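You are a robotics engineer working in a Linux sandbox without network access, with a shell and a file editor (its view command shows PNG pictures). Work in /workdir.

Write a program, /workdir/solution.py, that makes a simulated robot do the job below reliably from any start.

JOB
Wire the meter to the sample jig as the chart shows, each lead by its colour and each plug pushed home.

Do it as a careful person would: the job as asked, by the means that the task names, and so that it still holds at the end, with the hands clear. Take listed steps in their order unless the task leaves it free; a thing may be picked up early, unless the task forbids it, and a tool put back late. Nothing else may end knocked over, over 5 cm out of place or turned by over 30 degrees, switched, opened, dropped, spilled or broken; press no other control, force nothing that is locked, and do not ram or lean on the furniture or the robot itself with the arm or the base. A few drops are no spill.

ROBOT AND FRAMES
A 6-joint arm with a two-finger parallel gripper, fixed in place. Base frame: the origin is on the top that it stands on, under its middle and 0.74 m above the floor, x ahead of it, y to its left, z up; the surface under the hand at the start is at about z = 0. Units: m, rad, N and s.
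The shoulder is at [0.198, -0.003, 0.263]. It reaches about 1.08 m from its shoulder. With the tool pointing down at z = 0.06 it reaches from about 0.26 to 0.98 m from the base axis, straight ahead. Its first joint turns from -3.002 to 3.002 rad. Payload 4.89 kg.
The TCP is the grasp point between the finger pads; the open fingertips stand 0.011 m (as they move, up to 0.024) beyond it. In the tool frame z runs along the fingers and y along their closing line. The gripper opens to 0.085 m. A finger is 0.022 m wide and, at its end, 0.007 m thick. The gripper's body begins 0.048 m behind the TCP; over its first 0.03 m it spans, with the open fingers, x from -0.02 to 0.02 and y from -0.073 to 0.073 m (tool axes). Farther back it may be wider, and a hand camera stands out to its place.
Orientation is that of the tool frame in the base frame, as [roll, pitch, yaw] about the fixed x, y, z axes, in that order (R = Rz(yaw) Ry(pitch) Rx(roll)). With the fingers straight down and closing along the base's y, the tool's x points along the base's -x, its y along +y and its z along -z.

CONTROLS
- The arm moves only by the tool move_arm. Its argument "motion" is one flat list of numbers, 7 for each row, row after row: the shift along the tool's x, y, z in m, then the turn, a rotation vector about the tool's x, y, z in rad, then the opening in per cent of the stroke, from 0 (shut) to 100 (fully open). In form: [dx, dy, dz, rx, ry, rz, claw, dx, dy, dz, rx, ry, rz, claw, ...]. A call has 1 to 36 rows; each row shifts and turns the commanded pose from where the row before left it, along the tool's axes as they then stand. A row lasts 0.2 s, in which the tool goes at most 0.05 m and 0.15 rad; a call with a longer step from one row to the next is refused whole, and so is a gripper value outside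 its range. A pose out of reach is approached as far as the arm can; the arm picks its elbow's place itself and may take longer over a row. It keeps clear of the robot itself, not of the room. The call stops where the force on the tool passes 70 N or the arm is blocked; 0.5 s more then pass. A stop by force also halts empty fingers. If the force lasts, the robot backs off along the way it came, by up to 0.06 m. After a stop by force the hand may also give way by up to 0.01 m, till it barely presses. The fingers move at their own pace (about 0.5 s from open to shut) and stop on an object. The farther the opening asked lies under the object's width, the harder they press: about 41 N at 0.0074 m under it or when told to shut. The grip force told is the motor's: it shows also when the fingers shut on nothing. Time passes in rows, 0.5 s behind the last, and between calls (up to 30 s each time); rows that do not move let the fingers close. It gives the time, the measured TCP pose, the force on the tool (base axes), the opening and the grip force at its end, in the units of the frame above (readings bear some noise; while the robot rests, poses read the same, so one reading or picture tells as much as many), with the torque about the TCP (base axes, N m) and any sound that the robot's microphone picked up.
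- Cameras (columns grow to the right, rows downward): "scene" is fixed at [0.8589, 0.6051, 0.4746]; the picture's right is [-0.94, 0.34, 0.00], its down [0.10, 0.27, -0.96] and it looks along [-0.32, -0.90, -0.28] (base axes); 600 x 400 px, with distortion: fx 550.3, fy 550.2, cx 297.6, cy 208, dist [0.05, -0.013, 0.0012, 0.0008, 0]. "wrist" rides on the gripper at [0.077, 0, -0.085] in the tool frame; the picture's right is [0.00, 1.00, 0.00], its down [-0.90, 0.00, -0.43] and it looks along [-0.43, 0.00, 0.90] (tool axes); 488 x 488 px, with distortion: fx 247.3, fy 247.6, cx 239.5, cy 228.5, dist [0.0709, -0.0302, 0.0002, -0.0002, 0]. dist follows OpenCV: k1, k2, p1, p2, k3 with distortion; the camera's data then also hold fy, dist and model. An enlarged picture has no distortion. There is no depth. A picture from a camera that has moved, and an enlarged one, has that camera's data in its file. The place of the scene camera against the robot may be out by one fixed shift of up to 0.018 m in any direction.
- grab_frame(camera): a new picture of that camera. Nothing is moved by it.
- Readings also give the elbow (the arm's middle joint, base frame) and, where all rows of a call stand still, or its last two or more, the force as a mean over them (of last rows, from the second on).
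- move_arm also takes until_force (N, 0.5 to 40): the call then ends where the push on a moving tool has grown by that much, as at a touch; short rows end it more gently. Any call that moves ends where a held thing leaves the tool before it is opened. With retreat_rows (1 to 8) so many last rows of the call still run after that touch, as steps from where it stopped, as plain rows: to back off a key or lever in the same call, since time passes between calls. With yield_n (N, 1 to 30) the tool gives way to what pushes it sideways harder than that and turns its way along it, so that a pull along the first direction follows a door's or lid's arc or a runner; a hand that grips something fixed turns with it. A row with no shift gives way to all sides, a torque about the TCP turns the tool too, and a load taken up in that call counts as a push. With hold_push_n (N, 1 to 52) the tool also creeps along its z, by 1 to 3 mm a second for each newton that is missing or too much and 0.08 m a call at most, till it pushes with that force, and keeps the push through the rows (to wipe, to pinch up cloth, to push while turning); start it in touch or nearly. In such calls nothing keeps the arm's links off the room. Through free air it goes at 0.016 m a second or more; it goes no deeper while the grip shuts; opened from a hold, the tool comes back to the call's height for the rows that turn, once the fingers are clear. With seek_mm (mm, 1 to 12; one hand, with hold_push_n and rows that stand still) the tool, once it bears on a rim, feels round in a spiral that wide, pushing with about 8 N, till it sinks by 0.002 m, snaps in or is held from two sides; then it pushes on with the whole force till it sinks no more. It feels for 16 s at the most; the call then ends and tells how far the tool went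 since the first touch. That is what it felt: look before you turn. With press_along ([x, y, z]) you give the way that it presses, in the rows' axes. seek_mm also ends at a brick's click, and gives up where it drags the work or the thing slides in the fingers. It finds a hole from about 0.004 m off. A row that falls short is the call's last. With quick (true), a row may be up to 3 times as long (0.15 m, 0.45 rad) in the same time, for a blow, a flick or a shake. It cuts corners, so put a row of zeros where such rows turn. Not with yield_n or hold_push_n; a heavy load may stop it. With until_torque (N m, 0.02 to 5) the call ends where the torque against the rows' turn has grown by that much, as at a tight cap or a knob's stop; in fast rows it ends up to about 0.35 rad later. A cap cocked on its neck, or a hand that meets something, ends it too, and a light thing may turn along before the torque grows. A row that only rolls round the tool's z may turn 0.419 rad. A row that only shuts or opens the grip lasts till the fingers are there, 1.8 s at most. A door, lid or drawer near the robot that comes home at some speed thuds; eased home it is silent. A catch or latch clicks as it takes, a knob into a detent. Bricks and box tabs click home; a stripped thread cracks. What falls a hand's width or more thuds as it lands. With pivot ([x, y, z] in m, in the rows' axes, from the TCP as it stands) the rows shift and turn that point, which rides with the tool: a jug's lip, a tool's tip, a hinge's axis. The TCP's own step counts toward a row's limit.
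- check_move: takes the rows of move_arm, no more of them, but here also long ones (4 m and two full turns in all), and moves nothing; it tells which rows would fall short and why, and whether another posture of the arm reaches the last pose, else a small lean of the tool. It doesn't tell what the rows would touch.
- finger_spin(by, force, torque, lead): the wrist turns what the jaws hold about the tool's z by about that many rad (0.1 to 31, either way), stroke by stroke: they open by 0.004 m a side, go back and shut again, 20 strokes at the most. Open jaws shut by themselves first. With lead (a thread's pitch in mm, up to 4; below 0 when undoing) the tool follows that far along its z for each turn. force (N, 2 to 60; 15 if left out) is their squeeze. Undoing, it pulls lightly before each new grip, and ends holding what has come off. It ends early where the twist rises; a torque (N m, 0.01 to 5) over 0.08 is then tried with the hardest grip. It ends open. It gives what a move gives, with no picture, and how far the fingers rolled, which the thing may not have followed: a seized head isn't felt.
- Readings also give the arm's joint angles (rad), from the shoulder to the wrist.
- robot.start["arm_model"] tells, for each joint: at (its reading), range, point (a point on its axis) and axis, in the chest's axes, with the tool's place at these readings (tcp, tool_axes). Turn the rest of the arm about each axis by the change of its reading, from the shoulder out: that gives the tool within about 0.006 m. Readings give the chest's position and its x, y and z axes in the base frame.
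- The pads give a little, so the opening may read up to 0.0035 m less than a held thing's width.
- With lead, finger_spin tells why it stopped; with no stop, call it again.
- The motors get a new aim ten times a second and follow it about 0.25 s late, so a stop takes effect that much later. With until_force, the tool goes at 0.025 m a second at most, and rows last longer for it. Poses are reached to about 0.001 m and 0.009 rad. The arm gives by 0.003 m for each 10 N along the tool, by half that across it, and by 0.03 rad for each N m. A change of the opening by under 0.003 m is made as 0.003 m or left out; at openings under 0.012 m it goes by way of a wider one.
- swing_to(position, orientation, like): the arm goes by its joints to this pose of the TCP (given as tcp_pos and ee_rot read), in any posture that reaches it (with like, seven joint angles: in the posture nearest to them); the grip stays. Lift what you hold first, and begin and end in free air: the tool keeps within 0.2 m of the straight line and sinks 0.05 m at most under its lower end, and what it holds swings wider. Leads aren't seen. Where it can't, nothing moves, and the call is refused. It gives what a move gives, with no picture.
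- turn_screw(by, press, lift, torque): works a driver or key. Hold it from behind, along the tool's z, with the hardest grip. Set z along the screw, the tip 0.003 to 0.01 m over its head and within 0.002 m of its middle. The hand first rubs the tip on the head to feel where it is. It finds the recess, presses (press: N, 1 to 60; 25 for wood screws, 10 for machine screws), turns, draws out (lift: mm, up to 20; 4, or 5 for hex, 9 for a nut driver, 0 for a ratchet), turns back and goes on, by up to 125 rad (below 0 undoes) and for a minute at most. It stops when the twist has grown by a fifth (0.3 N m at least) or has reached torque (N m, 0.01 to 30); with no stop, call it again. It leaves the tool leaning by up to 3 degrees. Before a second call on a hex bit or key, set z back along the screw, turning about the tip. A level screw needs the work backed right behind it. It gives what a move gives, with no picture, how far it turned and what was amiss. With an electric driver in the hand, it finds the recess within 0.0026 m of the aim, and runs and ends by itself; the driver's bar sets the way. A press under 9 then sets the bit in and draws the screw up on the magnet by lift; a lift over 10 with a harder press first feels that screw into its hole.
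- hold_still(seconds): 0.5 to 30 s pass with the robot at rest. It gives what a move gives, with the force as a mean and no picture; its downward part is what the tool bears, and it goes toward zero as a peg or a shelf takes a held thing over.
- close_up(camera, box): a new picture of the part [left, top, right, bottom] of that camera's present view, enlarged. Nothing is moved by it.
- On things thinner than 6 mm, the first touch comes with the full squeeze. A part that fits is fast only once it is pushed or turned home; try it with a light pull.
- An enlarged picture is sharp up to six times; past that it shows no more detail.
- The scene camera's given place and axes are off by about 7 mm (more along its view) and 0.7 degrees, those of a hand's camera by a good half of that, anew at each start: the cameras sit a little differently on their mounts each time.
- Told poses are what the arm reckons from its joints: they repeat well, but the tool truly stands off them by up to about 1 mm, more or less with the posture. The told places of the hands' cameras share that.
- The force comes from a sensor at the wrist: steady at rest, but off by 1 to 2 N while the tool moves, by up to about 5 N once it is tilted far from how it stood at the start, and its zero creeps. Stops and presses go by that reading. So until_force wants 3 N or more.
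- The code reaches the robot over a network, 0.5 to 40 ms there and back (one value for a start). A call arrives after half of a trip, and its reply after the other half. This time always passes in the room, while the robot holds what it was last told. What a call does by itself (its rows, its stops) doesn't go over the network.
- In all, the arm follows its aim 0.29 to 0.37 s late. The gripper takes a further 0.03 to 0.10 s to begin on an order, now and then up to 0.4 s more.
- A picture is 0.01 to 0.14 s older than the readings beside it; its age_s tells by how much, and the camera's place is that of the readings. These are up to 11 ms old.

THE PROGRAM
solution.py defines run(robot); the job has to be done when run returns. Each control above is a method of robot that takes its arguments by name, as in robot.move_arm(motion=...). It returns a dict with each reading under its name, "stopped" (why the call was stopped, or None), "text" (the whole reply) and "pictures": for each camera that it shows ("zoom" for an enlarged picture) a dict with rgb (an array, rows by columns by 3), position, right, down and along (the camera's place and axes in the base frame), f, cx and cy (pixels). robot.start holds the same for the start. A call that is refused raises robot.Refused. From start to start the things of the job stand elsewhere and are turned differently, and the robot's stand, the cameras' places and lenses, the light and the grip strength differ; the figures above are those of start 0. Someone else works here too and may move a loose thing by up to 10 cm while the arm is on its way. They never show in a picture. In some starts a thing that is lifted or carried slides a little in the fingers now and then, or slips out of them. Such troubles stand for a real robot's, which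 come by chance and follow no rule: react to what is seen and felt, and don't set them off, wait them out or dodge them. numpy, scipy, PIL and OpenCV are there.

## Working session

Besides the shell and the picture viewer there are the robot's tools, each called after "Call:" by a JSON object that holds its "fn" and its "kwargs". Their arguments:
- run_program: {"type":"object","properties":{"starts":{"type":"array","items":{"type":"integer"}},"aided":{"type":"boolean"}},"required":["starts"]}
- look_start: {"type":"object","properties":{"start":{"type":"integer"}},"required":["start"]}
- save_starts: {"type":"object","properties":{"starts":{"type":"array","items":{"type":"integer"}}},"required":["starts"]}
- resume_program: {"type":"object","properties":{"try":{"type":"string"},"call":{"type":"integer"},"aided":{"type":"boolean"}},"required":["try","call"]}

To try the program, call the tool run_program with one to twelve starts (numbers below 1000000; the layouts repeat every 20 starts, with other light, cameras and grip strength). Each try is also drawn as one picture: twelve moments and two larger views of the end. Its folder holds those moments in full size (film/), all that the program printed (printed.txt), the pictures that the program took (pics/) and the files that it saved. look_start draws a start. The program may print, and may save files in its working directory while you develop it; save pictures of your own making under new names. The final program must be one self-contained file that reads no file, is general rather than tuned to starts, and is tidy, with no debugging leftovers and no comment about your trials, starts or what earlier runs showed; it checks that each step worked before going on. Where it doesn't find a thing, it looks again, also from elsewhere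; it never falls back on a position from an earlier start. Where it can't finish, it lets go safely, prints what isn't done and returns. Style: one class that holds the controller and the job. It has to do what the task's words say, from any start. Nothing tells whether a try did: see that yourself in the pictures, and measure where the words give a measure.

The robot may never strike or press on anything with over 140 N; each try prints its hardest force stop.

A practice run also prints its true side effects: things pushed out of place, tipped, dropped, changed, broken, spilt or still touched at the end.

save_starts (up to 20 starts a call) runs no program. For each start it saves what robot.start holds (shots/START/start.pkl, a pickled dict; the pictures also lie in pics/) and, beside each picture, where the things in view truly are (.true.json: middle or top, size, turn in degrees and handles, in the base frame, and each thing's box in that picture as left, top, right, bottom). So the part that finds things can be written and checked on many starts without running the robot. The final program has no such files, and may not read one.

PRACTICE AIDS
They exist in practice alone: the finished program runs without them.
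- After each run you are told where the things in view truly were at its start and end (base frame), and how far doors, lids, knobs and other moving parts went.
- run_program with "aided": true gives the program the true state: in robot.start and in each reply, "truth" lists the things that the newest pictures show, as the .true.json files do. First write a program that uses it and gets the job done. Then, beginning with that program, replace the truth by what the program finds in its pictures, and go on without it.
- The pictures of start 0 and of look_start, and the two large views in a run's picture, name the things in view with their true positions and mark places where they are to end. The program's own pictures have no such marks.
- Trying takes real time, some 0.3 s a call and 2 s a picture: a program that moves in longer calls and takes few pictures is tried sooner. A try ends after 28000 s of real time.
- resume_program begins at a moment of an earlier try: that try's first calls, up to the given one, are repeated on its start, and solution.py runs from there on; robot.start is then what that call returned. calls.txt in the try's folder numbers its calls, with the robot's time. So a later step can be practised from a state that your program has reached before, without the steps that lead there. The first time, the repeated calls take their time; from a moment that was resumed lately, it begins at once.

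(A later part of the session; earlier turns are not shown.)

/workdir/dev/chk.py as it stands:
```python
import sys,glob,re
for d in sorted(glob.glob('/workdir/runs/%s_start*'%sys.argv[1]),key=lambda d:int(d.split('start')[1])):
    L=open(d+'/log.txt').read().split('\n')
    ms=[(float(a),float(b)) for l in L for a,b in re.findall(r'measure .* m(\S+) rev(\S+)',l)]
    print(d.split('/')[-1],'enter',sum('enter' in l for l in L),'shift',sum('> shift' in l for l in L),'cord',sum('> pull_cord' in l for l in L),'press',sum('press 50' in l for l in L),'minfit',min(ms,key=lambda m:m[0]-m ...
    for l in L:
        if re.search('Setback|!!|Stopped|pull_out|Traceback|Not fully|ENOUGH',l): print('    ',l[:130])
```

Call:
{"fn": "run_program", "kwargs": {"starts": [110,142,162,100,101,104,107,111,113,115,118,119]}}

```text
start 110: the program ran to its end; ended at 1014 s after 671 calls; force stops 0; side effects: none; picture: runs/038_start110/film.png
truly, at the start (base frame, m): red lead middle [0.517, -0.57, 0.003]; red plug middle [0.418, -0.807, 0.006], turned 146.0 degrees; red plug middle [0.511, -0.309, 0.006], turned 12.0 degrees; yellow lead middle [0.452, -0.535, 0.004]; yellow plug middle [0.463, -0.793, 0.007], turned -10.0 degrees; yellow plug middle [0.455, -0.276, 0.006], turned 168.0 degrees; blue lead middle [0.483, -0.458, 0.003]; blue plug middle [0.495, -0.723, 0.01], turned -171.0 degrees; blue plug middle [0.518, -0.193, 0.006], turned -12.0 degrees; black lead middle [0.357, -0.378, 0.003]; black plug middle [0.376, -0.642, 0.007], turned -167.0 degrees; black plug middle [0.321, -0.122, 0.007], turned 27.0 degrees; green lead middle [0.374, -0.461, 0.003]; green plug middle [0.372, -0.729, 0.007], turned -176.0 degrees; green plug middle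 [0.376, -0.193, 0.007], turned -9.0 degrees; wiring chart middle [-0.077, -0.543, 0.133], turned 68.0 degrees
truly, at the end (base frame, m): red lead middle [0.318, -0.546, 0.065]; red plug middle [0.28, -0.69, 0.062], turned -129.0 degrees; red plug middle [0.28, -0.39, 0.062], turned 2.0 degrees; yellow lead middle [0.317, -0.504, 0.057]; yellow plug middle [0.28, -0.645, 0.062], turned 172.0 degrees; yellow plug middle [0.28, -0.345, 0.062], turned -40.0 degrees; blue lead middle [0.285, -0.431, 0.096]; blue plug middle [0.28, -0.6, 0.062], turned 177.0 degrees; blue plug middle [0.28, -0.255, 0.062], turned 5.0 degrees; black lead middle [0.219, -0.389, 0.104]; black plug middle [0.28, -0.555, 0.062], turned -134.0 degrees; black plug middle [0.28, -0.21, 0.062], turned 1.0 degrees; green lead middle [0.283, -0.421, 0.064]; green plug middle [0.28, -0.51, 0.062], turned 180.0 degrees; green plug middle [0.28, -0.3, 0.062], turned 112.0 degrees
seated 10 real 2117 {'red': 0, 'yellow': 0, 'blue': 0, 'green': 0, 'black': 0}

start 142: the program ran to its end; ended at 1327 s after 865 calls; force stops 0; side effects: none; picture: runs/038_start142/film.png
truly, at the start (base frame, m): red lead middle [0.574, -0.362, 0.003]; red plug middle [0.613, -0.612, 0.006], turned 166.0 degrees; red plug middle [0.522, -0.109, 0.006], turned -1.0 degrees; yellow lead middle [0.567, -0.462, 0.004]; yellow plug middle [0.568, -0.727, 0.006], turned -180.0 degrees; yellow plug middle [0.572, -0.199, 0.006], turned 12.0 degrees; blue lead middle [0.624, -0.506, 0.002]; blue plug middle [0.587, -0.761, 0.006], turned -173.0 degrees; blue plug middle [0.612, -0.272, 0.006], turned 41.0 degrees; black lead middle [0.464, -0.549, 0.003]; black plug middle [0.434, -0.815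, 0.007], turned -24.0 degrees; black plug middle [0.494, -0.283, 0.007], turned 178.0 degrees; green lead middle [0.442, -0.401, 0.003]; green plug middle [0.479, -0.664, 0.007], turned -164.0 degrees; green plug middle [0.428, -0.134, 0.006], turned 2.0 degrees
truly, at the end (base frame, m): red lead middle [0.398, -0.525, 0.068]; red plug middle [0.38, -0.69, 0.062], turned 124.0 degrees; red plug middle [0.38, -0.39, 0.062], turned 5.0 degrees; yellow lead middle [0.372, -0.52, 0.085]; yellow plug middle [0.38, -0.645, 0.062], turned -115.0 degrees; yellow plug middle [0.38, -0.345, 0.062], turned -14.0 degrees; blue lead middle [0.315, -0.429, 0.089]; blue plug middle [0.38, -0.6, 0.062], turned 172.0 degrees; blue plug middle [0.38, -0.255, 0.062], turned -9.0 degrees; black lead middle [0.392, -0.406, 0.083]; black plug middle [0.38, -0.555, 0.062], turned -174.0 degrees; black plug middle [0.38, -0.21, 0.062], turned -58.0 degrees; green lead middle [0.401, -0.405, 0.067]; green plug middle [0.462, -0.633, 0.006], turned 8.0 degrees; green plug middle [0.38, -0.3, 0.062], turned -52.0 degrees
seated 9 real 2410 {'red': 0, 'yellow': 0, 'blue': 0, 'green': 7, 'black': 0}

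start 162: the program ran to its end; ended at 1124 s after 743 calls; force stops 0; side effects: none; picture: runs/038_start162/film.png
truly, at the start (base frame, m): red lead middle [0.574, -0.362, 0.003]; red plug middle [0.612, -0.612, 0.006], turned 166.0 degrees; red plug middle [0.522, -0.109, 0.006], turned -1.0 degrees; yellow lead middle [0.566, -0.462, 0.004]; yellow plug middle [0.568, -0.727, 0.006], turned -180.0 degrees; yellow plug middle [0.572, -0.2, 0.006], turned 12.0 degrees; blue lead middle [0.624, -0.506, 0.002]; blue plug middle [0.586, -0.761, 0.006], turned -173.0 degrees; blue plug middle [0.612, -0.272, 0.006], turned 41.0 degrees; black lead middle [0.464, -0.549, 0.003]; black plug middle [0.434, -0.816, 0.007], turned -24.0 degrees; black plug middle [0.494, -0.283, 0.007], turned 178.0 degrees; green lead middle [0.442, -0.401, 0.003]; green plug middle [0.479, -0.664, 0.007], turned -164.0 degrees; green plug middle [0.428, -0.134, 0.006], turned 2.0 degrees
truly, at the end (base frame, m): red lead middle [0.401, -0.529, 0.058]; red plug middle [0.38, -0.69, 0.062], turned 126.0 degrees; red plug middle [0.38, -0.39, 0.062], turned 2.0 degrees; yellow lead middle [0.362, -0.517, 0.088]; yellow plug middle [0.38, -0.645, 0.062], turned -112.0 degrees; yellow plug middle [0.38, -0.345, 0.062], turned -16.0 degrees; blue lead middle [0.317, -0.428, 0.091]; blue plug middle [0.38, -0.6, 0.062], turned 172.0 degrees; blue plug middle [0.38, -0.255, 0.062], turned -9.0 degrees; black lead middle [0.393, -0.408, 0.085]; black plug middle [0.38, -0.555, 0.062], turned -178.0 degrees; black plug middle [0.38, -0.21, 0.062], turned -63.0 degrees; green lead middle [0.365, -0.398, 0.102]; green plug middle [0.379, -0.51, 0.062], turned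 -105.0 degrees; green plug middle [0.38, -0.3, 0.062], turned -62.0 degrees
seated 10 real 2203 {'red': 0, 'yellow': 0, 'blue': 0, 'green': 0, 'black': 0}

start 100: the program ran to its end; ended at 1014 s after 671 calls; force stops 0; side effects: none; picture: runs/038_start100/film.png
truly, at the start (base frame, m): red lead middle [0.548, -0.596, 0.003]; red plug middle [0.549, -0.864, 0.007], turned -9.0 degrees; red plug middle [0.546, -0.328, 0.007], turned -135.0 degrees; yellow lead middle [0.572, -0.501, 0.003]; yellow plug middle [0.573, -0.769, 0.006], turned 0.0 degrees; yellow plug middle [0.571, -0.233, 0.006], turned -179.0 degrees; blue lead middle [0.436, -0.404, 0.003]; blue plug middle [0.48, -0.659, 0.006], turned -7.0 degrees; blue plug middle [0.4, -0.144, 0.006], turned -172.0 degrees; black lead middle [0.454, -0.494, 0.004]; black plug middle [0.446, -0.759, 0.006], turned 180.0 degrees; black plug middle [0.461, -0.229, 0.006], turned 6.0 degrees; green lead middle [0.391, -0.533, 0.003]; green plug middle [0.401, -0.801, 0.007], turned -174.0 degrees; green plug middle [0.382, -0.265, 0.007], turned -3.0 degrees
truly, at the end (base frame, m): red lead middle [0.309, -0.571, 0.096]; red plug middle [0.33, -0.74, 0.062], turned -173.0 degrees; red plug middle [0.33, -0.44, 0.062], turned -64.0 degrees; yellow lead middle [0.36, -0.545, 0.075]; yellow plug middle [0.33, -0.695, 0.062], turned -150.0 degrees; yellow plug middle [0.33, -0.395, 0.062], turned 14.0 degrees; blue lead middle [0.265, -0.479, 0.106]; blue plug middle [0.33, -0.65, 0.062], turned -159.0 degrees; blue plug middle [0.33, -0.305, 0.062], turned -4.0 degrees; black lead middle [0.268, -0.425, 0.101]; black plug middle [0.33, -0.605, 0.062], turned -172.0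 degrees; black plug middle [0.33, -0.26, 0.062], turned -48.0 degrees; green lead middle [0.355, -0.504, 0.069]; green plug middle [0.33, -0.56, 0.062], turned -179.0 degrees; green plug middle [0.33, -0.35, 0.062], turned -102.0 degrees
seated 10 real 1933 {'red': 0, 'yellow': 0, 'blue': 0, 'green': 0, 'black': 0}

start 101: the program ran to its end; ended at 997 s after 674 calls; force stops 0; side effects: none; picture: runs/038_start101/film.png
truly, at the start (base frame, m): red lead middle [0.607, -0.458, 0.003]; red plug middle [0.596, -0.726, 0.007], turned -11.0 degrees; red plug middle [0.619, -0.19, 0.007], turned -118.0 degrees; yellow lead middle [0.433, -0.557, 0.003]; yellow plug middle [0.431, -0.825, 0.006], turned -1.0 degrees; yellow plug middle [0.434, -0.289, 0.006], turned 179.0 degrees; blue lead middle [0.537, -0.452, 0.003]; blue plug middle [0.541, -0.72, 0.006], turned 0.0 degrees; blue plug middle [0.533, -0.184, 0.006], turned -179.0 degrees; black lead middle [0.444, -0.354, 0.003]; black plug middle [0.471, -0.621, 0.007], turned -164.0 degrees; black plug middle [0.415, -0.088, 0.007], turned -171.0 degrees; green lead middle [0.479, -0.457, 0.003]; green plug middle [0.498, -0.724, 0.007], turned -172.0 degrees; green plug middle [0.458, -0.19, 0.007], turned -116.0 degrees; wiring chart middle [0.126, -0.354, 0.133], turned 92.0 degrees
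truly, at the end (base frame, m): red lead middle [0.347, -0.566, 0.097]; red plug middle [0.38, -0.69, 0.062], turned -127.0 degrees; red plug middle [0.38, -0.39, 0.062], turned 1.0 degrees; yellow lead middle [0.413, -0.494, 0.069]; yellow plug middle [0.38, -0.645, 0.062], turned 177.0 degrees; yellow plug middle [0.38, -0.345, 0.062], turned -11.0 degrees; blue lead middle [0.365, -0.422, 0.091]; blue plug middle [0.38, -0.6, 0.062], turned 174.0 degrees; blue plug middle [0.38, -0.255, 0.062], turned -59.0 degrees; black lead middle [0.332, -0.393, 0.146]; black plug middle [0.38, -0.555, 0.062], turned -117.0 degrees; black plug middle [0.38, -0.21, 0.062], turned -1.0 degrees; green lead middle [0.394, -0.442, 0.079]; green plug middle [0.38, -0.51, 0.062], turned -131.0 degrees; green plug middle [0.38, -0.3, 0.062], turned 3.0 degrees
seated 10 real 2024 {'red': 0, 'yellow': 0, 'blue': 0, 'green': 0, 'black': 0}

start 104: the program ran to its end; ended at 1160 s after 777 calls; force stops 1, the hardest at 98 N; side effects: none; picture: runs/038_start104/film.png
truly, at the start (base frame, m): red lead middle [0.559, -0.532, 0.003]; red plug middle [0.542, -0.799, 0.007], turned -12.0 degrees; red plug middle [0.575, -0.264, 0.007], turned -119.0 degrees; yellow lead middle [0.396, -0.395, 0.026]; yellow plug middle [0.434, -0.637, 0.006], turned 31.0 degrees; yellow plug middle [0.435, -0.143, 0.006], turned -2.0 degrees; blue lead middle [0.404, -0.549, 0.004]; blue plug middle [0.373, -0.81, 0.006], turned -7.0 degrees; blue plug middle [0.52, -0.321, 0.007], turned 132.0 degrees; black lead middle [0.456, -0.472, 0.004]; black plug middle [0.457, -0.738, 0.006], turned 5.0 degrees; black plug middle [0.465, -0.205, 0.006], turned 179.0 degrees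; green lead middle [0.443, -0.585, 0.003]; green plug middle [0.487, -0.849, 0.007], turned -163.0 degrees; green plug middle [0.395, -0.322, 0.007], turned -170.0 degrees; wiring chart middle [0.037, -0.607, 0.133], turned 101.0 degrees
truly, at the end (base frame, m): red lead middle [0.26, -0.605, 0.109]; red plug middle [0.33, -0.74, 0.062], turned -124.0 degrees; red plug middle [0.33, -0.44, 0.062], turned -5.0 degrees; yellow lead middle [0.325, -0.503, 0.074]; yellow plug middle [0.33, -0.695, 0.062], turned -81.0 degrees; yellow plug middle [0.33, -0.395, 0.062], turned -11.0 degrees; blue lead middle [0.312, -0.484, 0.089]; blue plug middle [0.33, -0.65, 0.062], turned 170.0 degrees; blue plug middle [0.33, -0.305, 0.062], turned 36.0 degrees; black lead middle [0.327, -0.445, 0.103]; black plug middle [0.33, -0.605, 0.062], turned -118.0 degrees; black plug middle [0.33, -0.26, 0.062], turned 6.0 degrees; green lead middle [0.352, -0.51, 0.075]; green plug middle [0.33, -0.56, 0.062], turned 180.0 degrees; green plug middle [0.331, -0.35, 0.065], turned -67.0 degrees
seated 10 real 2390 {'red': 0, 'yellow': 0, 'blue': 0, 'green': 0, 'black': 0}

start 107: the program ran to its end; ended at 1118 s after 763 calls; force stops 0; side effects: none; picture: runs/038_start107/film.png
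truly, at the start (base frame, m): red lead middle [0.51, -0.405, 0.003]; red plug middle [0.511, -0.673, 0.007], turned -8.0 degrees; red plug middle [0.51, -0.137, 0.007], turned -115.0 degrees; yellow lead middle [0.456, -0.452, 0.003]; yellow plug middle [0.457, -0.72, 0.006], turned 0.0 degrees; yellow plug middle [0.453, -0.184, 0.006], turned -179.0 degrees; blue lead middle [0.34, -0.343, 0.003]; blue plug middle [0.335, -0.611, 0.006], turned -2.0 degrees; blue plug middle [0.344, -0.075, 0.006], turned 180.0 degrees; black lead middle [0.39, -0.469, 0.003]; black plug middle [0.395, -0.737, 0.007], turned -172.0 degrees; black plug middle [0.384, -0.201, 0.007], turned -176.0 degrees; green lead middle [0.372, -0.554, 0.003]; green plug middle [0.39, -0.821, 0.007], turned -173.0 degrees; green plug middle [0.353, -0.286, 0.007], turned -35.0 degrees
truly, at the end (base frame, m): red lead middle [0.209, -0.544, 0.096]; red plug middle [0.28, -0.69, 0.062], turned -157.0 degrees; red plug middle [0.28, -0.39, 0.062], turned -1.0 degrees; yellow lead middle [0.205, -0.504, 0.092]; yellow plug middle [0.28, -0.645, 0.062], turned -141.0 degrees; yellow plug middle [0.28, -0.345, 0.062], turned 5.0 degrees; blue lead middle [0.282, -0.403, 0.102]; blue plug middle [0.28, -0.6, 0.062], turned 124.0 degrees; blue plug middle [0.28, -0.255, 0.062], turned 2.0 degrees; black lead middle [0.266, -0.402, 0.113]; black plug middle [0.28, -0.555, 0.062], turned -122.0 degrees; black plug middle [0.28, -0.21, 0.062], turned 2.0 degrees; green lead middle [0.301, -0.461, 0.073]; green plug middle [0.28, -0.51, 0.062], turned -177.0 degrees; green plug middle [0.28, -0.3, 0.062], turned -59.0 degrees
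seated 10 real 2343 {'red': 0, 'yellow': 0, 'blue': 0, 'green': 0, 'black': 0}

start 111: the program ran to its end; ended at 1048 s after 679 calls; force stops 0; side effects: none; picture: runs/038_start111/film.png
truly, at the start (base frame, m): red lead middle [0.502, -0.448, 0.003]; red plug middle [0.491, -0.715, 0.007], turned -25.0 degrees; red plug middle [0.513, -0.18, 0.007], turned -68.0 degrees; yellow lead middle [0.514, -0.6, 0.003]; yellow plug middle [0.503, -0.868, 0.006], turned -3.0 degrees; yellow plug middle [0.525, -0.332, 0.006], turned 178.0 degrees; blue lead middle [0.455, -0.522, 0.003]; blue plug middle [0.475, -0.789, 0.006], turned 4.0 degrees; blue plug middle [0.435, -0.255, 0.006], turned -175.0 degrees; black lead middle [0.388, -0.495, 0.003]; black plug middle [0.39, -0.763, 0.007], turned -173.0 degrees; black plug middle [0.385, -0.227, 0.007], turned -176.0 degrees; green lead middle [0.346, -0.572, 0.003]; green plug middle [0.353, -0.84, 0.007], turned -175.0 degrees; green plug middle [0.338, -0.304, 0.007], turned -34.0 degrees; wiring chart middle [0.014, -0.555, 0.133], turned 89.0 degrees
truly, at the end (base frame, m): red lead middle [0.311, -0.592, 0.055]; red plug middle [0.28, -0.74, 0.062], turned 141.0 degrees; red plug middle [0.28, -0.44, 0.062], turned 2.0 degrees; yellow lead middle [0.3, -0.545, 0.072]; yellow plug middle [0.28, -0.695, 0.062], turned 172.0 degrees; yellow plug middle [0.28, -0.395, 0.062], turned -34.0 degrees; blue lead middle [0.231, -0.468, 0.093]; blue plug middle [0.28, -0.65, 0.062], turned 171.0 degrees; blue plug middle [0.28, -0.305, 0.062], turned -13.0 degrees; black lead middle [0.301, -0.432, 0.062]; black plug middle [0.28, -0.605, 0.062], turned 179.0 degrees; black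 plug middle [0.28, -0.26, 0.062], turned 2.0 degrees; green lead middle [0.3, -0.512, 0.08]; green plug middle [0.28, -0.56, 0.062], turned -178.0 degrees; green plug middle [0.28, -0.35, 0.062], turned -52.0 degrees
seated 10 real 2141 {'red': 0, 'yellow': 0, 'blue': 0, 'green': 0, 'black': 0}

start 113: the program ran to its end; ended at 1104 s after 719 calls; force stops 0; side effects: none; picture: runs/038_start113/film.png
truly, at the start (base frame, m): red lead middle [0.518, -0.498, 0.003]; red plug middle [0.523, -0.766, 0.007], turned -7.0 degrees; red plug middle [0.513, -0.23, 0.007], turned -114.0 degrees; yellow lead middle [0.485, -0.412, 0.003]; yellow plug middle [0.492, -0.68, 0.006], turned 1.0 degrees; yellow plug middle [0.477, -0.144, 0.006], turned -178.0 degrees; blue lead middle [0.435, -0.413, 0.003]; blue plug middle [0.433, -0.681, 0.006], turned -1.0 degrees; blue plug middle [0.435, -0.145, 0.006], turned -180.0 degrees; black lead middle [0.374, -0.506, 0.003]; black plug middle [0.363, -0.774, 0.007], turned -176.0 degrees; black plug middle [0.386, -0.239, 0.007], turned -180.0 degrees; green lead middle [0.35, -0.431, 0.003]; green plug middle [0.331, -0.699, 0.007], turned 179.0 degrees; green plug middle [0.367, -0.164, 0.007], turned -43.0 degrees; wiring chart middle [0.013, -0.493, 0.133], turned 95.0 degrees
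truly, at the end (base frame, m): red lead middle [0.308, -0.484, 0.068]; red plug middle [0.28, -0.64, 0.062], turned 173.0 degrees; red plug middle [0.28, -0.34, 0.062], turned -62.0 degrees; yellow lead middle [0.284, -0.463, 0.089]; yellow plug middle [0.28, -0.595, 0.062], turned -145.0 degrees; yellow plug middle [0.28, -0.295, 0.062], turned 10.0 degrees; blue lead middle [0.221, -0.369, 0.096]; blue plug middle [0.28, -0.55, 0.062], turned 171.0 degrees; blue plug middle [0.28, -0.205, 0.062], turned -51.0 degrees; black lead middle [0.273, -0.35, 0.081]; black plug middle [0.28, -0.505, 0.062], turned -178.0 degrees; black plug middle [0.28, -0.16, 0.062], turned -153.0 degrees; green lead middle [0.288, -0.397, 0.083]; green plug middle [0.28, -0.46, 0.062], turned -125.0 degrees; green plug middle [0.28, -0.25, 0.062], turned 8.0 degrees
seated 10 real 2229 {'red': 0, 'yellow': 0, 'blue': 0, 'green': 0, 'black': 0}

start 115: the program ran to its end; ended at 997 s after 673 calls; force stops 0; side effects: none; picture: runs/038_start115/film.png
truly, at the start (base frame, m): red lead middle [0.576, -0.354, 0.003]; red plug middle [0.588, -0.622, 0.007], turned -6.0 degrees; red plug middle [0.564, -0.086, 0.007], turned -113.0 degrees; yellow lead middle [0.555, -0.435, 0.003]; yellow plug middle [0.555, -0.703, 0.006], turned -1.0 degrees; yellow plug middle [0.555, -0.167, 0.006], turned -179.0 degrees; blue lead middle [0.521, -0.45, 0.003]; blue plug middle [0.521, -0.718, 0.006], turned -1.0 degrees; blue plug middle [0.521, -0.182, 0.006], turned -179.0 degrees; black lead middle [0.488, -0.435, 0.003]; black plug middle [0.488, -0.703, 0.007], turned -174.0 degrees; black plug middle [0.488, -0.167, 0.007], turned -177.0 degrees; green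 lead middle [0.456, -0.477, 0.003]; green plug middle [0.453, -0.745, 0.007], turned -177.0 degrees; green plug middle [0.458, -0.209, 0.007], turned -36.0 degrees; wiring chart middle [0.079, -0.448, 0.133], turned 79.0 degrees
truly, at the end (base frame, m): red lead middle [0.4, -0.53, 0.06]; red plug middle [0.38, -0.69, 0.062], turned 124.0 degrees; red plug middle [0.38, -0.39, 0.062], turned 2.0 degrees; yellow lead middle [0.309, -0.505, 0.131]; yellow plug middle [0.38, -0.645, 0.062], turned -155.0 degrees; yellow plug middle [0.38, -0.345, 0.062], turned 7.0 degrees; blue lead middle [0.376, -0.408, 0.088]; blue plug middle [0.38, -0.6, 0.062], turned 170.0 degrees; blue plug middle [0.38, -0.255, 0.062], turned -56.0 degrees; black lead middle [0.373, -0.37, 0.08]; black plug middle [0.38, -0.555, 0.062], turned -177.0 degrees; black plug middle [0.38, -0.21, 0.062], turned -43.0 degrees; green lead middle [0.382, -0.445, 0.101]; green plug middle [0.38, -0.51, 0.062], turned 173.0 degrees; green plug middle [0.38, -0.3, 0.062], turned -130.0 degrees
seated 10 real 2038 {'red': 0, 'yellow': 0, 'blue': 0, 'green': 0, 'black': 0}

start 118: the program ran to its end; ended at 1194 s after 763 calls; force stops 0; side effects: none; picture: runs/038_start118/film.png
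truly, at the start (base frame, m): red lead middle [0.502, -0.58, 0.003]; red plug middle [0.454, -0.842, 0.006], turned 2.0 degrees; red plug middle [0.523, -0.316, 0.006], turned -174.0 degrees; yellow lead middle [0.553, -0.473, 0.003]; yellow plug middle [0.559, -0.741, 0.006], turned 1.0 degrees; yellow plug middle [0.545, -0.205, 0.006], turned -176.0 degrees; blue lead middle [0.487, -0.498, 0.004]; blue plug middle [0.516, -0.762, 0.006], turned -171.0 degrees; blue plug middle [0.486, -0.232, 0.006], turned 2.0 degrees; black lead middle [0.406, -0.414, 0.004]; black plug middle [0.424, -0.68, 0.006], turned -3.0 degrees; black plug middle [0.391, -0.148, 0.006], turned -175.0 degrees; green lead middle [0.419, -0.538, 0.003]; green plug middle [0.392, -0.796, 0.007], turned -170.0 degrees; green plug middle [0.417, -0.284, 0.006], turned 22.0 degrees
truly, at the end (base frame, m): red lead middle [0.326, -0.612, 0.092]; red plug middle [0.33, -0.74, 0.062], turned -103.0 degrees; red plug middle [0.33, -0.44, 0.062], turned 9.0 degrees; yellow lead middle [0.289, -0.576, 0.083]; yellow plug middle [0.33, -0.695, 0.062], turned -153.0 degrees; yellow plug middle [0.33, -0.395, 0.062], turned 6.0 degrees; blue lead middle [0.27, -0.466, 0.128]; blue plug middle [0.33, -0.65, 0.062], turned -171.0 degrees; blue plug middle [0.33, -0.305, 0.062], turned -63.0 degrees; black lead middle [0.265, -0.437, 0.111]; black plug middle [0.33, -0.605, 0.062], turned -170.0 degrees; black plug middle [0.33, -0.26, 0.062], turned 7.0 degrees; green lead middle [0.336, -0.501, 0.082]; green plug middle [0.329, -0.56, 0.062], turned -116.0 degrees; green plug middle [0.33, -0.35, 0.062], turned -1.0 degrees
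seated 10 real 2459 {'red': 0, 'yellow': 0, 'blue': 0, 'green': 0, 'black': 1}

start 119: the program ran to its end; ended at 1146 s after 748 calls; force stops 0; side effects: none; picture: runs/038_start119/film.png
truly, at the start (base frame, m): red lead middle [0.718, 0.082, 0.003]; red plug middle [0.913, -0.102, 0.007], turned 39.0 degrees; red plug middle [0.522, 0.265, 0.007], turned -69.0 degrees; yellow lead middle [0.776, -0.044, 0.003]; yellow plug middle [0.975, -0.223, 0.006], turned 48.0 degrees; yellow plug middle [0.576, 0.135, 0.006], turned -131.0 degrees; blue lead middle [0.703, -0.013, 0.003]; blue plug middle [0.892, -0.203, 0.006], turned 45.0 degrees; blue plug middle [0.513, 0.176, 0.006], turned -134.0 degrees; black lead middle [0.694, -0.071, 0.003]; black plug middle [0.882, -0.262, 0.007], turned -129.0 degrees; black plug middle [0.505, 0.119, 0.007], turned -132.0 degrees; green lead middle [0.595, -0.05, 0.003]; green plug middle [0.782, -0.242, 0.007], turned -135.0 degrees; green plug middle [0.407, 0.141, 0.007], turned 39.0 degrees
truly, at the end (base frame, m): red lead middle [0.605, -0.239, 0.125]; red plug middle [0.757, -0.29, 0.062], turned -113.0 degrees; red plug middle [0.544, -0.078, 0.062], turned 45.0 degrees; yellow lead middle [0.622, -0.122, 0.077]; yellow plug middle [0.725, -0.258, 0.062], turned -141.0 degrees; yellow plug middle [0.513, -0.046, 0.062], turned 16.0 degrees; blue lead middle [0.558, -0.098, 0.089]; blue plug middle [0.693, -0.226, 0.062], turned -141.0 degrees; blue plug middle [0.449, 0.018, 0.062], turned -10.0 degrees; black lead middle [0.534, -0.092, 0.081]; black plug middle [0.661, -0.194, 0.062], turned -133.0 degrees; black plug middle [0.417, 0.05, 0.062], turned 93.0 degrees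; green lead middle [0.529, -0.072, 0.098]; green plug middle [0.629, -0.163, 0.062], turned -133.0 degrees; green plug middle [0.481, -0.014, 0.062], turned -4.0 degrees
seated 10 real 2315 {'red': 0, 'yellow': 0, 'blue': 0, 'green': 0, 'black': 0}
```

```bash
cd /workdir && cp -r src src_038 && python dev/chk.py 038; ls runs/038_start142 | head -100; wc -l src/*.py
```

```text
038_start100 enter 10 shift 2 cord 0 press 10 minfit (0.69, 0.54)
038_start101 enter 11 shift 1 cord 0 press 10 minfit (0.69, 0.54)
038_start104 enter 11 shift 4 cord 0 press 11 minfit (0.7, 0.55)
      1132 #758 !! ['stopped in row 4: the force on the tool passed its limit at 98 N (the readings are from after the stop); the comma
038_start107 enter 10 shift 3 cord 0 press 10 minfit (0.71, 0.55)
038_start110 enter 10 shift 2 cord 0 press 10 minfit (0.69, 0.54)
         0 #1 !! ["out of reach, approached as far as the arm can: row 1 (row 1: the arm would meet the robot's body; short by 0.014 m 
038_start111 enter 10 shift 2 cord 0 press 10 minfit (0.7, 0.56)
038_start113 enter 12 shift 2 cord 0 press 10 minfit (0.7, 0.53)
038_start115 enter 10 shift 1 cord 0 press 10 minfit (0.71, 0.55)
038_start118 enter 14 shift 1 cord 0 press 10 minfit (0.68, 0.53)
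       492 #307 Setback: the black plug didn't go in.
038_start119 enter 10 shift 2 cord 0 press 10 minfit (0.66, 0.53)
038_start142 enter 9 shift 10 cord 0 press 9 minfit (0.36, 0.29)
      1014 #670 !! ['stopped in row 3: the held thing left the tool; the commanded pose is now the measured one']
      1015 #670 Setback: the green plug slipped out.
      1063 #701 !! ['stopped in row 3: the held thing left the tool; the commanded pose is now the measured one']
      1064 #701 Setback: the green plug slipped out.
      1111 #732 !! ['stopped in row 4: the held thing left the tool; the commanded pose is now the measured one']
      1112 #732 Setback: the green plug slipped out.
      1160 #763 !! ['stopped in row 3: the held thing left the tool; the commanded pose is now the measured one']
      1161 #763 Setback: the green plug slipped out.
      1210 #794 !! ['stopped in row 3: the held thing left the tool; the commanded pose is now the measured one']
      1211 #794 Setback: the green plug slipped out.
      1260 #825 !! ['stopped in row 3: the held thing left the tool; the commanded pose is now the measured one']
      1261 #825 Setback: the green plug slipped out.
      1309 #856 !! ['stopped in row 3: the held thing left the tool; the commanded pose is now the measured one']
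      1310 #856 Setback: the green plug slipped out.
      1327 #865 ENOUGH
038_start162 enter 10 shift 4 cord 0 press 10 minfit (0.71, 0.55)
calls.txt
film
film.png
fit_051.jpg
fit_081.jpg
fit_094.jpg
fit_094.pkl
fit_098.jpg
fit_098.pkl
fit_137.jpg
fit_170.jpg
fit_183.jpg
fit_183.pkl
fit_187.jpg
fit_187.pkl
fit_226.jpg
fit_239.jpg
fit_239.pkl
fit_243.jpg
fit_243.pkl
fit_282.jpg
fit_295.jpg
fit_295.pkl
fit_299.jpg
fit_299.pkl
fit_338.jpg
fit_351.jpg
fit_351.pkl
fit_355.jpg
fit_355.pkl
fit_366.jpg
fit_366.pkl
fit_402.jpg
fit_415.jpg
fit_415.pkl
fit_419.jpg
fit_419.pkl
fit_458.jpg
fit_471.jpg
fit_471.pkl
fit_512.jpg
fit_545.jpg
fit_558.jpg
fit_558.pkl
fit_599.jpg
fit_612.jpg
fit_612.pkl
fit_616.jpg
fit_616.pkl
fit_627.jpg
fit_627.pkl
fit_663.jpg
fit_694.jpg
fit_725.jpg
fit_756.jpg
fit_787.jpg
fit_818.jpg
fit_849.jpg
log.txt
map_045.png
map_078.png
map_131.png
map_164.png
map_220.png
map_276.png
map_332.png
map_396.png
map_452.png
map_506.png
map_539.png
map_593.png
map_657.png
map_688.png
map_719.png
map_750.png
map_781.png
map_812.png
map_843.png
pics
printed.txt
ring_097.jpg
ring_186.jpg
ring_242.jpg
ring_298.jpg
ring_354.jpg
ring_418.jpg
ring_474.jpg
ring_561.jpg
ring_615.jpg
shake_068.jpg
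shake_121.jpg
shake_154.jpg
shake_210.jpg
shake_266.jpg
shake_322.jpg
shake_386.jpg
shake_442.jpg
shake_496.jpg
shake_529.jpg
shake_583.jpg
  164 src/a_head.py
   34 src/b_hand.py
  145 src/b_plug.py
   73 src/b_table.py
  112 src/c_arm.py
  203 src/d_move.py
  262 src/e_find.py
  217 src/f_grip.py
  373 src/g_job.py
 1583 total
```

```bash
cd /workdir && cat runs/038_start142/log.txt | cut -c1-220 | tail -150
```

```text
  468 #312 press 50 0.0076 -1.0 [3.3, 9.9, 50.6] True
  470 #313 press 3 0.0076 -1.1 [1.5, -0.9, 3.0] True
  496 #332 survey {'red': (2, 0), 'bla': (2, 1), 'gre': (2, 0)}
  496 #332 next_plug (red([354 141   6] h0 p0), 5) 
  504 #338 measure red([354 141   6] h1 p0) m0.67 rev0.46
  504 #338 > plug_in (red([354 141   6] h1 p0), grip(c0.00 [326 141  27] o19.5)) {'socket': 5}
  508 #341 top 5 [-0.2 -1. ]
  517 #347 take 0.0128 
  517 #347 in_hand held(red f=[-11.4  -0.   33.2] tilt=55.1) 
  524 #351 sight_held held(red f=[-10.7  -0.2  34.3] tilt=54.0) m0.70
  527 #354 ring 5 None
  527 #355 sight_held held(red f=[-11.2  -0.3  34.3] tilt=54.6) m0.68
  549 #366 sight_held held(red f=[-11.8  -0.1  35.1] tilt=56.0) m0.68
  554 #369 enter 0.0136 
  559 #373 press 5 0.0092 3.4 [0.3, 0.6, 3.7] False
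  562 #375 press 32 0.0076 -0.9 [0.5, 2.3, 32.7] True
  564 #376 press 50 0.0076 -1.3 [2.1, 3.5, 49.1] True
  566 #377 press 3 0.0076 -1.0 [1.9, -1.5, 4.0] True
  592 #396 survey {'red': (1, 0), 'bla': (2, 1), 'gre': (2, 1)}
  592 #396 next_plug (red([-175  253    6] h130 p0), 0) 
  600 #402 measure red([-172  252    6] h127 p0) m0.70 rev0.49
  600 #402 > plug_in (red([-172  252    6] h127 p0), grip(c0.00 [-155  230   27] o19.5)) {'socket': 0}
  604 #405 top 0 None
  613 #411 take 0.0128 
  613 #411 in_hand held(red f=[-11.4   0.   32.3] tilt=55.1) 
  618 #415 sight_held held(red f=[-10.3  -0.   34. ] tilt=54.1) m0.71
  621 #418 ring 0 None
  621 #419 sight_held held(red f=[-10.4  -0.2  33.4] tilt=55.1) m0.70
  637 #425 enter 0.0103 
  642 #429 press 5 0.0092 4.7 [0.2, 1.6, 3.0] False
  645 #431 press 32 0.0076 -0.7 [1.5, 7.2, 32.0] True
  647 #432 press 50 0.0076 -1.1 [3.2, 12.6, 49.4] True
  649 #433 press 3 0.0076 -1.1 [0.2, 0.4, 3.6] True
  675 #452 survey {'bla': (2, 1), 'gre': (2, 0)}
  675 #452 next_plug (black([-375   55    6] h-175 p0), 3) 
  684 #458 measure black([-376   55    6] h-169 p0) m0.36 rev0.29
  684 #458 > plug_in (black([-376   55    6] h-169 p0), grip(c0.00 [-348   60   27] o19.5)) {'socket': 3}
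  688 #461 top 3 None
  698 #467 take 0.0128 
  698 #467 in_hand held(black f=[-11.8   0.   32. ] tilt=55.0) 
  706 #471 sight_held held(black f=[-11.3   0.   33.4] tilt=53.2) m0.68
  709 #474 ring 3 None
  724 #479 enter 0.0078 
  728 #483 press 5 0.0092 6.8 [1.4, 0.3, -0.1] False
  731 #485 press 32 0.0076 -0.4 [3.0, 3.6, 26.2] True
  733 #486 press 50 0.0076 -0.9 [5.0, 9.8, 49.8] True
  735 #487 press 3 0.0076 -0.7 [1.6, -2.0, 2.7] True
  761 #506 survey {'bla': (1, 0), 'gre': (2, 0)}
  761 #506 next_plug (black([133  73   6] h-4 p0), 9) 
  768 #512 measure black([132  72   6] h-7 p0) m0.43 rev0.23
  768 #512 > shift_plug (black([132  72   6] h-7 p0), grip(c1.00 [117  74  32] o37.0)) 
  768 #512 free_place black([140 115   6] h0 p0) 
  781 #518 take 0.0300 
  781 #518 in_hand held(black f=[ -0.6 -15.7  27. ] tilt=162.7) 
  783 #519 > lay_down (held(black f=[ -0.6 -15.7  27. ] tilt=162.7), black([140 115   6] h0 p0), 0.0050) 
  813 #539 survey {'bla': (1, 0), 'gre': (2, 0)}
  813 #539 next_plug (black([139 111   6] h0 p0), 9) 
  821 #545 measure black([140 113   6] h0 p0) m0.51 rev0.31
  821 #545 > plug_in (black([140 113   6] h0 p0), grip(c0.00 [111 113  27] o19.5)) {'socket': 9}
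  825 #548 top 9 None
  835 #554 take 0.0128 
  835 #554 in_hand held(black f=[-12.1   0.   33. ] tilt=54.8) 
  841 #558 sight_held held(black f=[-11.7   0.   34.9] tilt=53.8) m0.69
  844 #561 ring 9 None
  859 #566 enter 0.0115 
  864 #570 press 5 0.0092 4.7 [0.9, 0.0, 0.1] False
  867 #572 press 32 0.0076 -0.4 [4.4, 1.0, 30.3] True
  869 #573 press 50 0.0076 -0.9 [4.9, 2.6, 52.3] True
  871 #574 press 3 0.0076 -0.9 [3.3, -0.2, 3.9] True
  897 #593 survey {'gre': (2, 1)}
  897 #593 next_plug (green([331  55   6] h0 p0), 7) 
  906 #599 measure green([329  55   6] h-2 p0) m0.69 rev0.47
  906 #599 > plug_in (green([329  55   6] h-2 p0), grip(c0.87 [304  60  30] o21.6)) {'socket': 7}
  909 #602 top 7 [-0.3 -1. ]
  920 #608 take 0.0132 
  920 #608 in_hand held(green f=[-11.3   0.   32.8] tilt=61.5) 
  927 #612 sight_held held(green f=[-10.5  -0.9  34.2] tilt=59.4) m0.72
  930 #615 ring 7 None
  930 #616 sight_held held(green f=[-10.5  -0.9  34. ] tilt=60.0) m0.69
  952 #627 sight_held held(green f=[-10.2  -0.6  34. ] tilt=60.0) m0.70
  957 #630 enter 0.0101 
  962 #634 press 5 0.0092 6.2 [0.2, -0.3, -0.1] False
  965 #636 press 32 0.0076 -0.1 [3.1, 0.7, 26.4] True
  967 #637 press 50 0.0076 -1.0 [4.5, 2.2, 48.0] True
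  969 #638 press 3 0.0076 -0.9 [1.7, -1.8, 3.2] True
  995 #657 survey {'gre': (1, 0)}
  995 #657 next_plug (green([-191   86    6] h170 p0), 4) 
 1001 #663 measure green([-193   86    6] h170 p0) m0.67 rev0.48
 1001 #663 > shift_plug (green([-193   86    6] h170 p0), grip(c1.00 [-178   84   32] o37.0)) 
 1001 #663 free_place green([-193  115    6] h180 p0) 
 1014 #669 take 0.0296 
 1014 #669 in_hand held(green f=[-0.3 15.  27. ] tilt=170.9) 
 1014 #670 !! ['stopped in row 3: the held thing left the tool; the commanded pose is now the measured one']
 1015 #670 Setback: the green plug slipped out.
 1042 #688 survey {'gre': (1, 0)}
 1042 #688 next_plug (green([-193   85    6] h170 p0), 4) 
 1050 #694 measure green([-194   86    6] h170 p0) m0.68 rev0.49
 1050 #694 > shift_plug (green([-194   86    6] h170 p0), grip(c1.00 [-179   84   32] o37.0)) 
 1050 #694 free_place green([-194  115    6] h180 p0) 
 1063 #700 take 0.0296 
 1063 #700 in_hand held(green f=[ 0.2 14.8 26.9] tilt=-176.1) 
 1063 #701 !! ['stopped in row 3: the held thing left the tool; the commanded pose is now the measured one']
 1064 #701 Setback: the green plug slipped out.
 1091 #719 survey {'gre': (1, 0)}
 1091 #719 next_plug (green([-195   86    6] h170 p0), 4) 
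 1099 #725 measure green([-195   86    6] h170 p0) m0.66 rev0.48
 1099 #725 > shift_plug (green([-195   86    6] h170 p0), grip(c1.00 [-180   83   32] o37.0)) 
 1099 #725 free_place green([-195  115    6] h180 p0) 
 1111 #731 take 0.0296 
 1111 #731 in_hand held(green f=[ 0.7 15.  27.3] tilt=-158.0) 
 1111 #732 !! ['stopped in row 4: the held thing left the tool; the commanded pose is now the measured one']
 1112 #732 Setback: the green plug slipped out.
 1140 #750 survey {'gre': (1, 0)}
 1140 #750 next_plug (green([-194   85    6] h170 p0), 4) 
 1147 #756 measure green([-194   85    6] h171 p0) m0.65 rev0.49
 1147 #756 > shift_plug (green([-194   85    6] h171 p0), grip(c1.00 [-179   83   32] o37.0)) 
 1147 #756 free_place green([-194  115    6] h180 p0) 
 1160 #762 take 0.0300 
 1160 #762 in_hand held(green f=[ 0.3 14.6 27.2] tilt=158.6) 
 1160 #763 !! ['stopped in row 3: the held thing left the tool; the commanded pose is now the measured one']
 1161 #763 Setback: the green plug slipped out.
 1189 #781 survey {'gre': (1, 0)}
 1189 #781 next_plug (green([-197   85    6] h170 p0), 4) 
 1197 #787 measure green([-195   85    6] h171 p0) m0.66 rev0.49
 1197 #787 > shift_plug (green([-195   85    6] h171 p0), grip(c1.00 [-180   83   32] o37.0)) 
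 1197 #787 free_place green([-195  115    6] h180 p0) 
 1210 #793 take 0.0296 
 1210 #793 in_hand held(green f=[ 0.  14.9 27. ] tilt=166.4) 
 1210 #794 !! ['stopped in row 3: the held thing left the tool; the commanded pose is now the measured one']
 1211 #794 Setback: the green plug slipped out.
 1239 #812 survey {'gre': (1, 0)}
 1239 #812 next_plug (green([-194   85    6] h170 p0), 4) 
 1246 #818 measure green([-194   85    6] h172 p0) m0.66 rev0.48
 1246 #818 > shift_plug (green([-194   85    6] h172 p0), grip(c1.00 [-179   83   32] o37.0)) 
 1246 #818 free_place green([-194  115    6] h180 p0) 
 1260 #824 take 0.0296 
 1260 #824 in_hand held(green f=[-0.4 14.1 27.7] tilt=55.1) 
 1260 #825 !! ['stopped in row 3: the held thing left the tool; the commanded pose is now the measured one']
 1261 #825 Setback: the green plug slipped out.
 1288 #843 survey {'gre': (1, 0)}
 1288 #843 next_plug (green([-193   84    6] h170 p0), 4) 
 1296 #849 measure green([-195   84    6] h171 p0) m0.66 rev0.48
 1296 #849 > shift_plug (green([-195   84    6] h171 p0), grip(c1.00 [-180   82   32] o37.0)) 
 1296 #849 free_place green([-195  115    6] h180 p0) 
 1309 #855 take 0.0296 
 1309 #855 in_hand held(green f=[ 0.7 15.2 27.1] tilt=-162.8) 
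 1309 #856 !! ['stopped in row 3: the held thing left the tool; the commanded pose is now the measured one']
 1310 #856 Setback: the green plug slipped out.
 1327 #865 ENOUGH
 1327 #865 end {'red': (0, 5), 'yellow': (1, 6), 'blue': (2, 8), 'black': (3, 9), 'green': (4, 7)} [ 0.3793 -0.4502 -0.0002] 0.266
```

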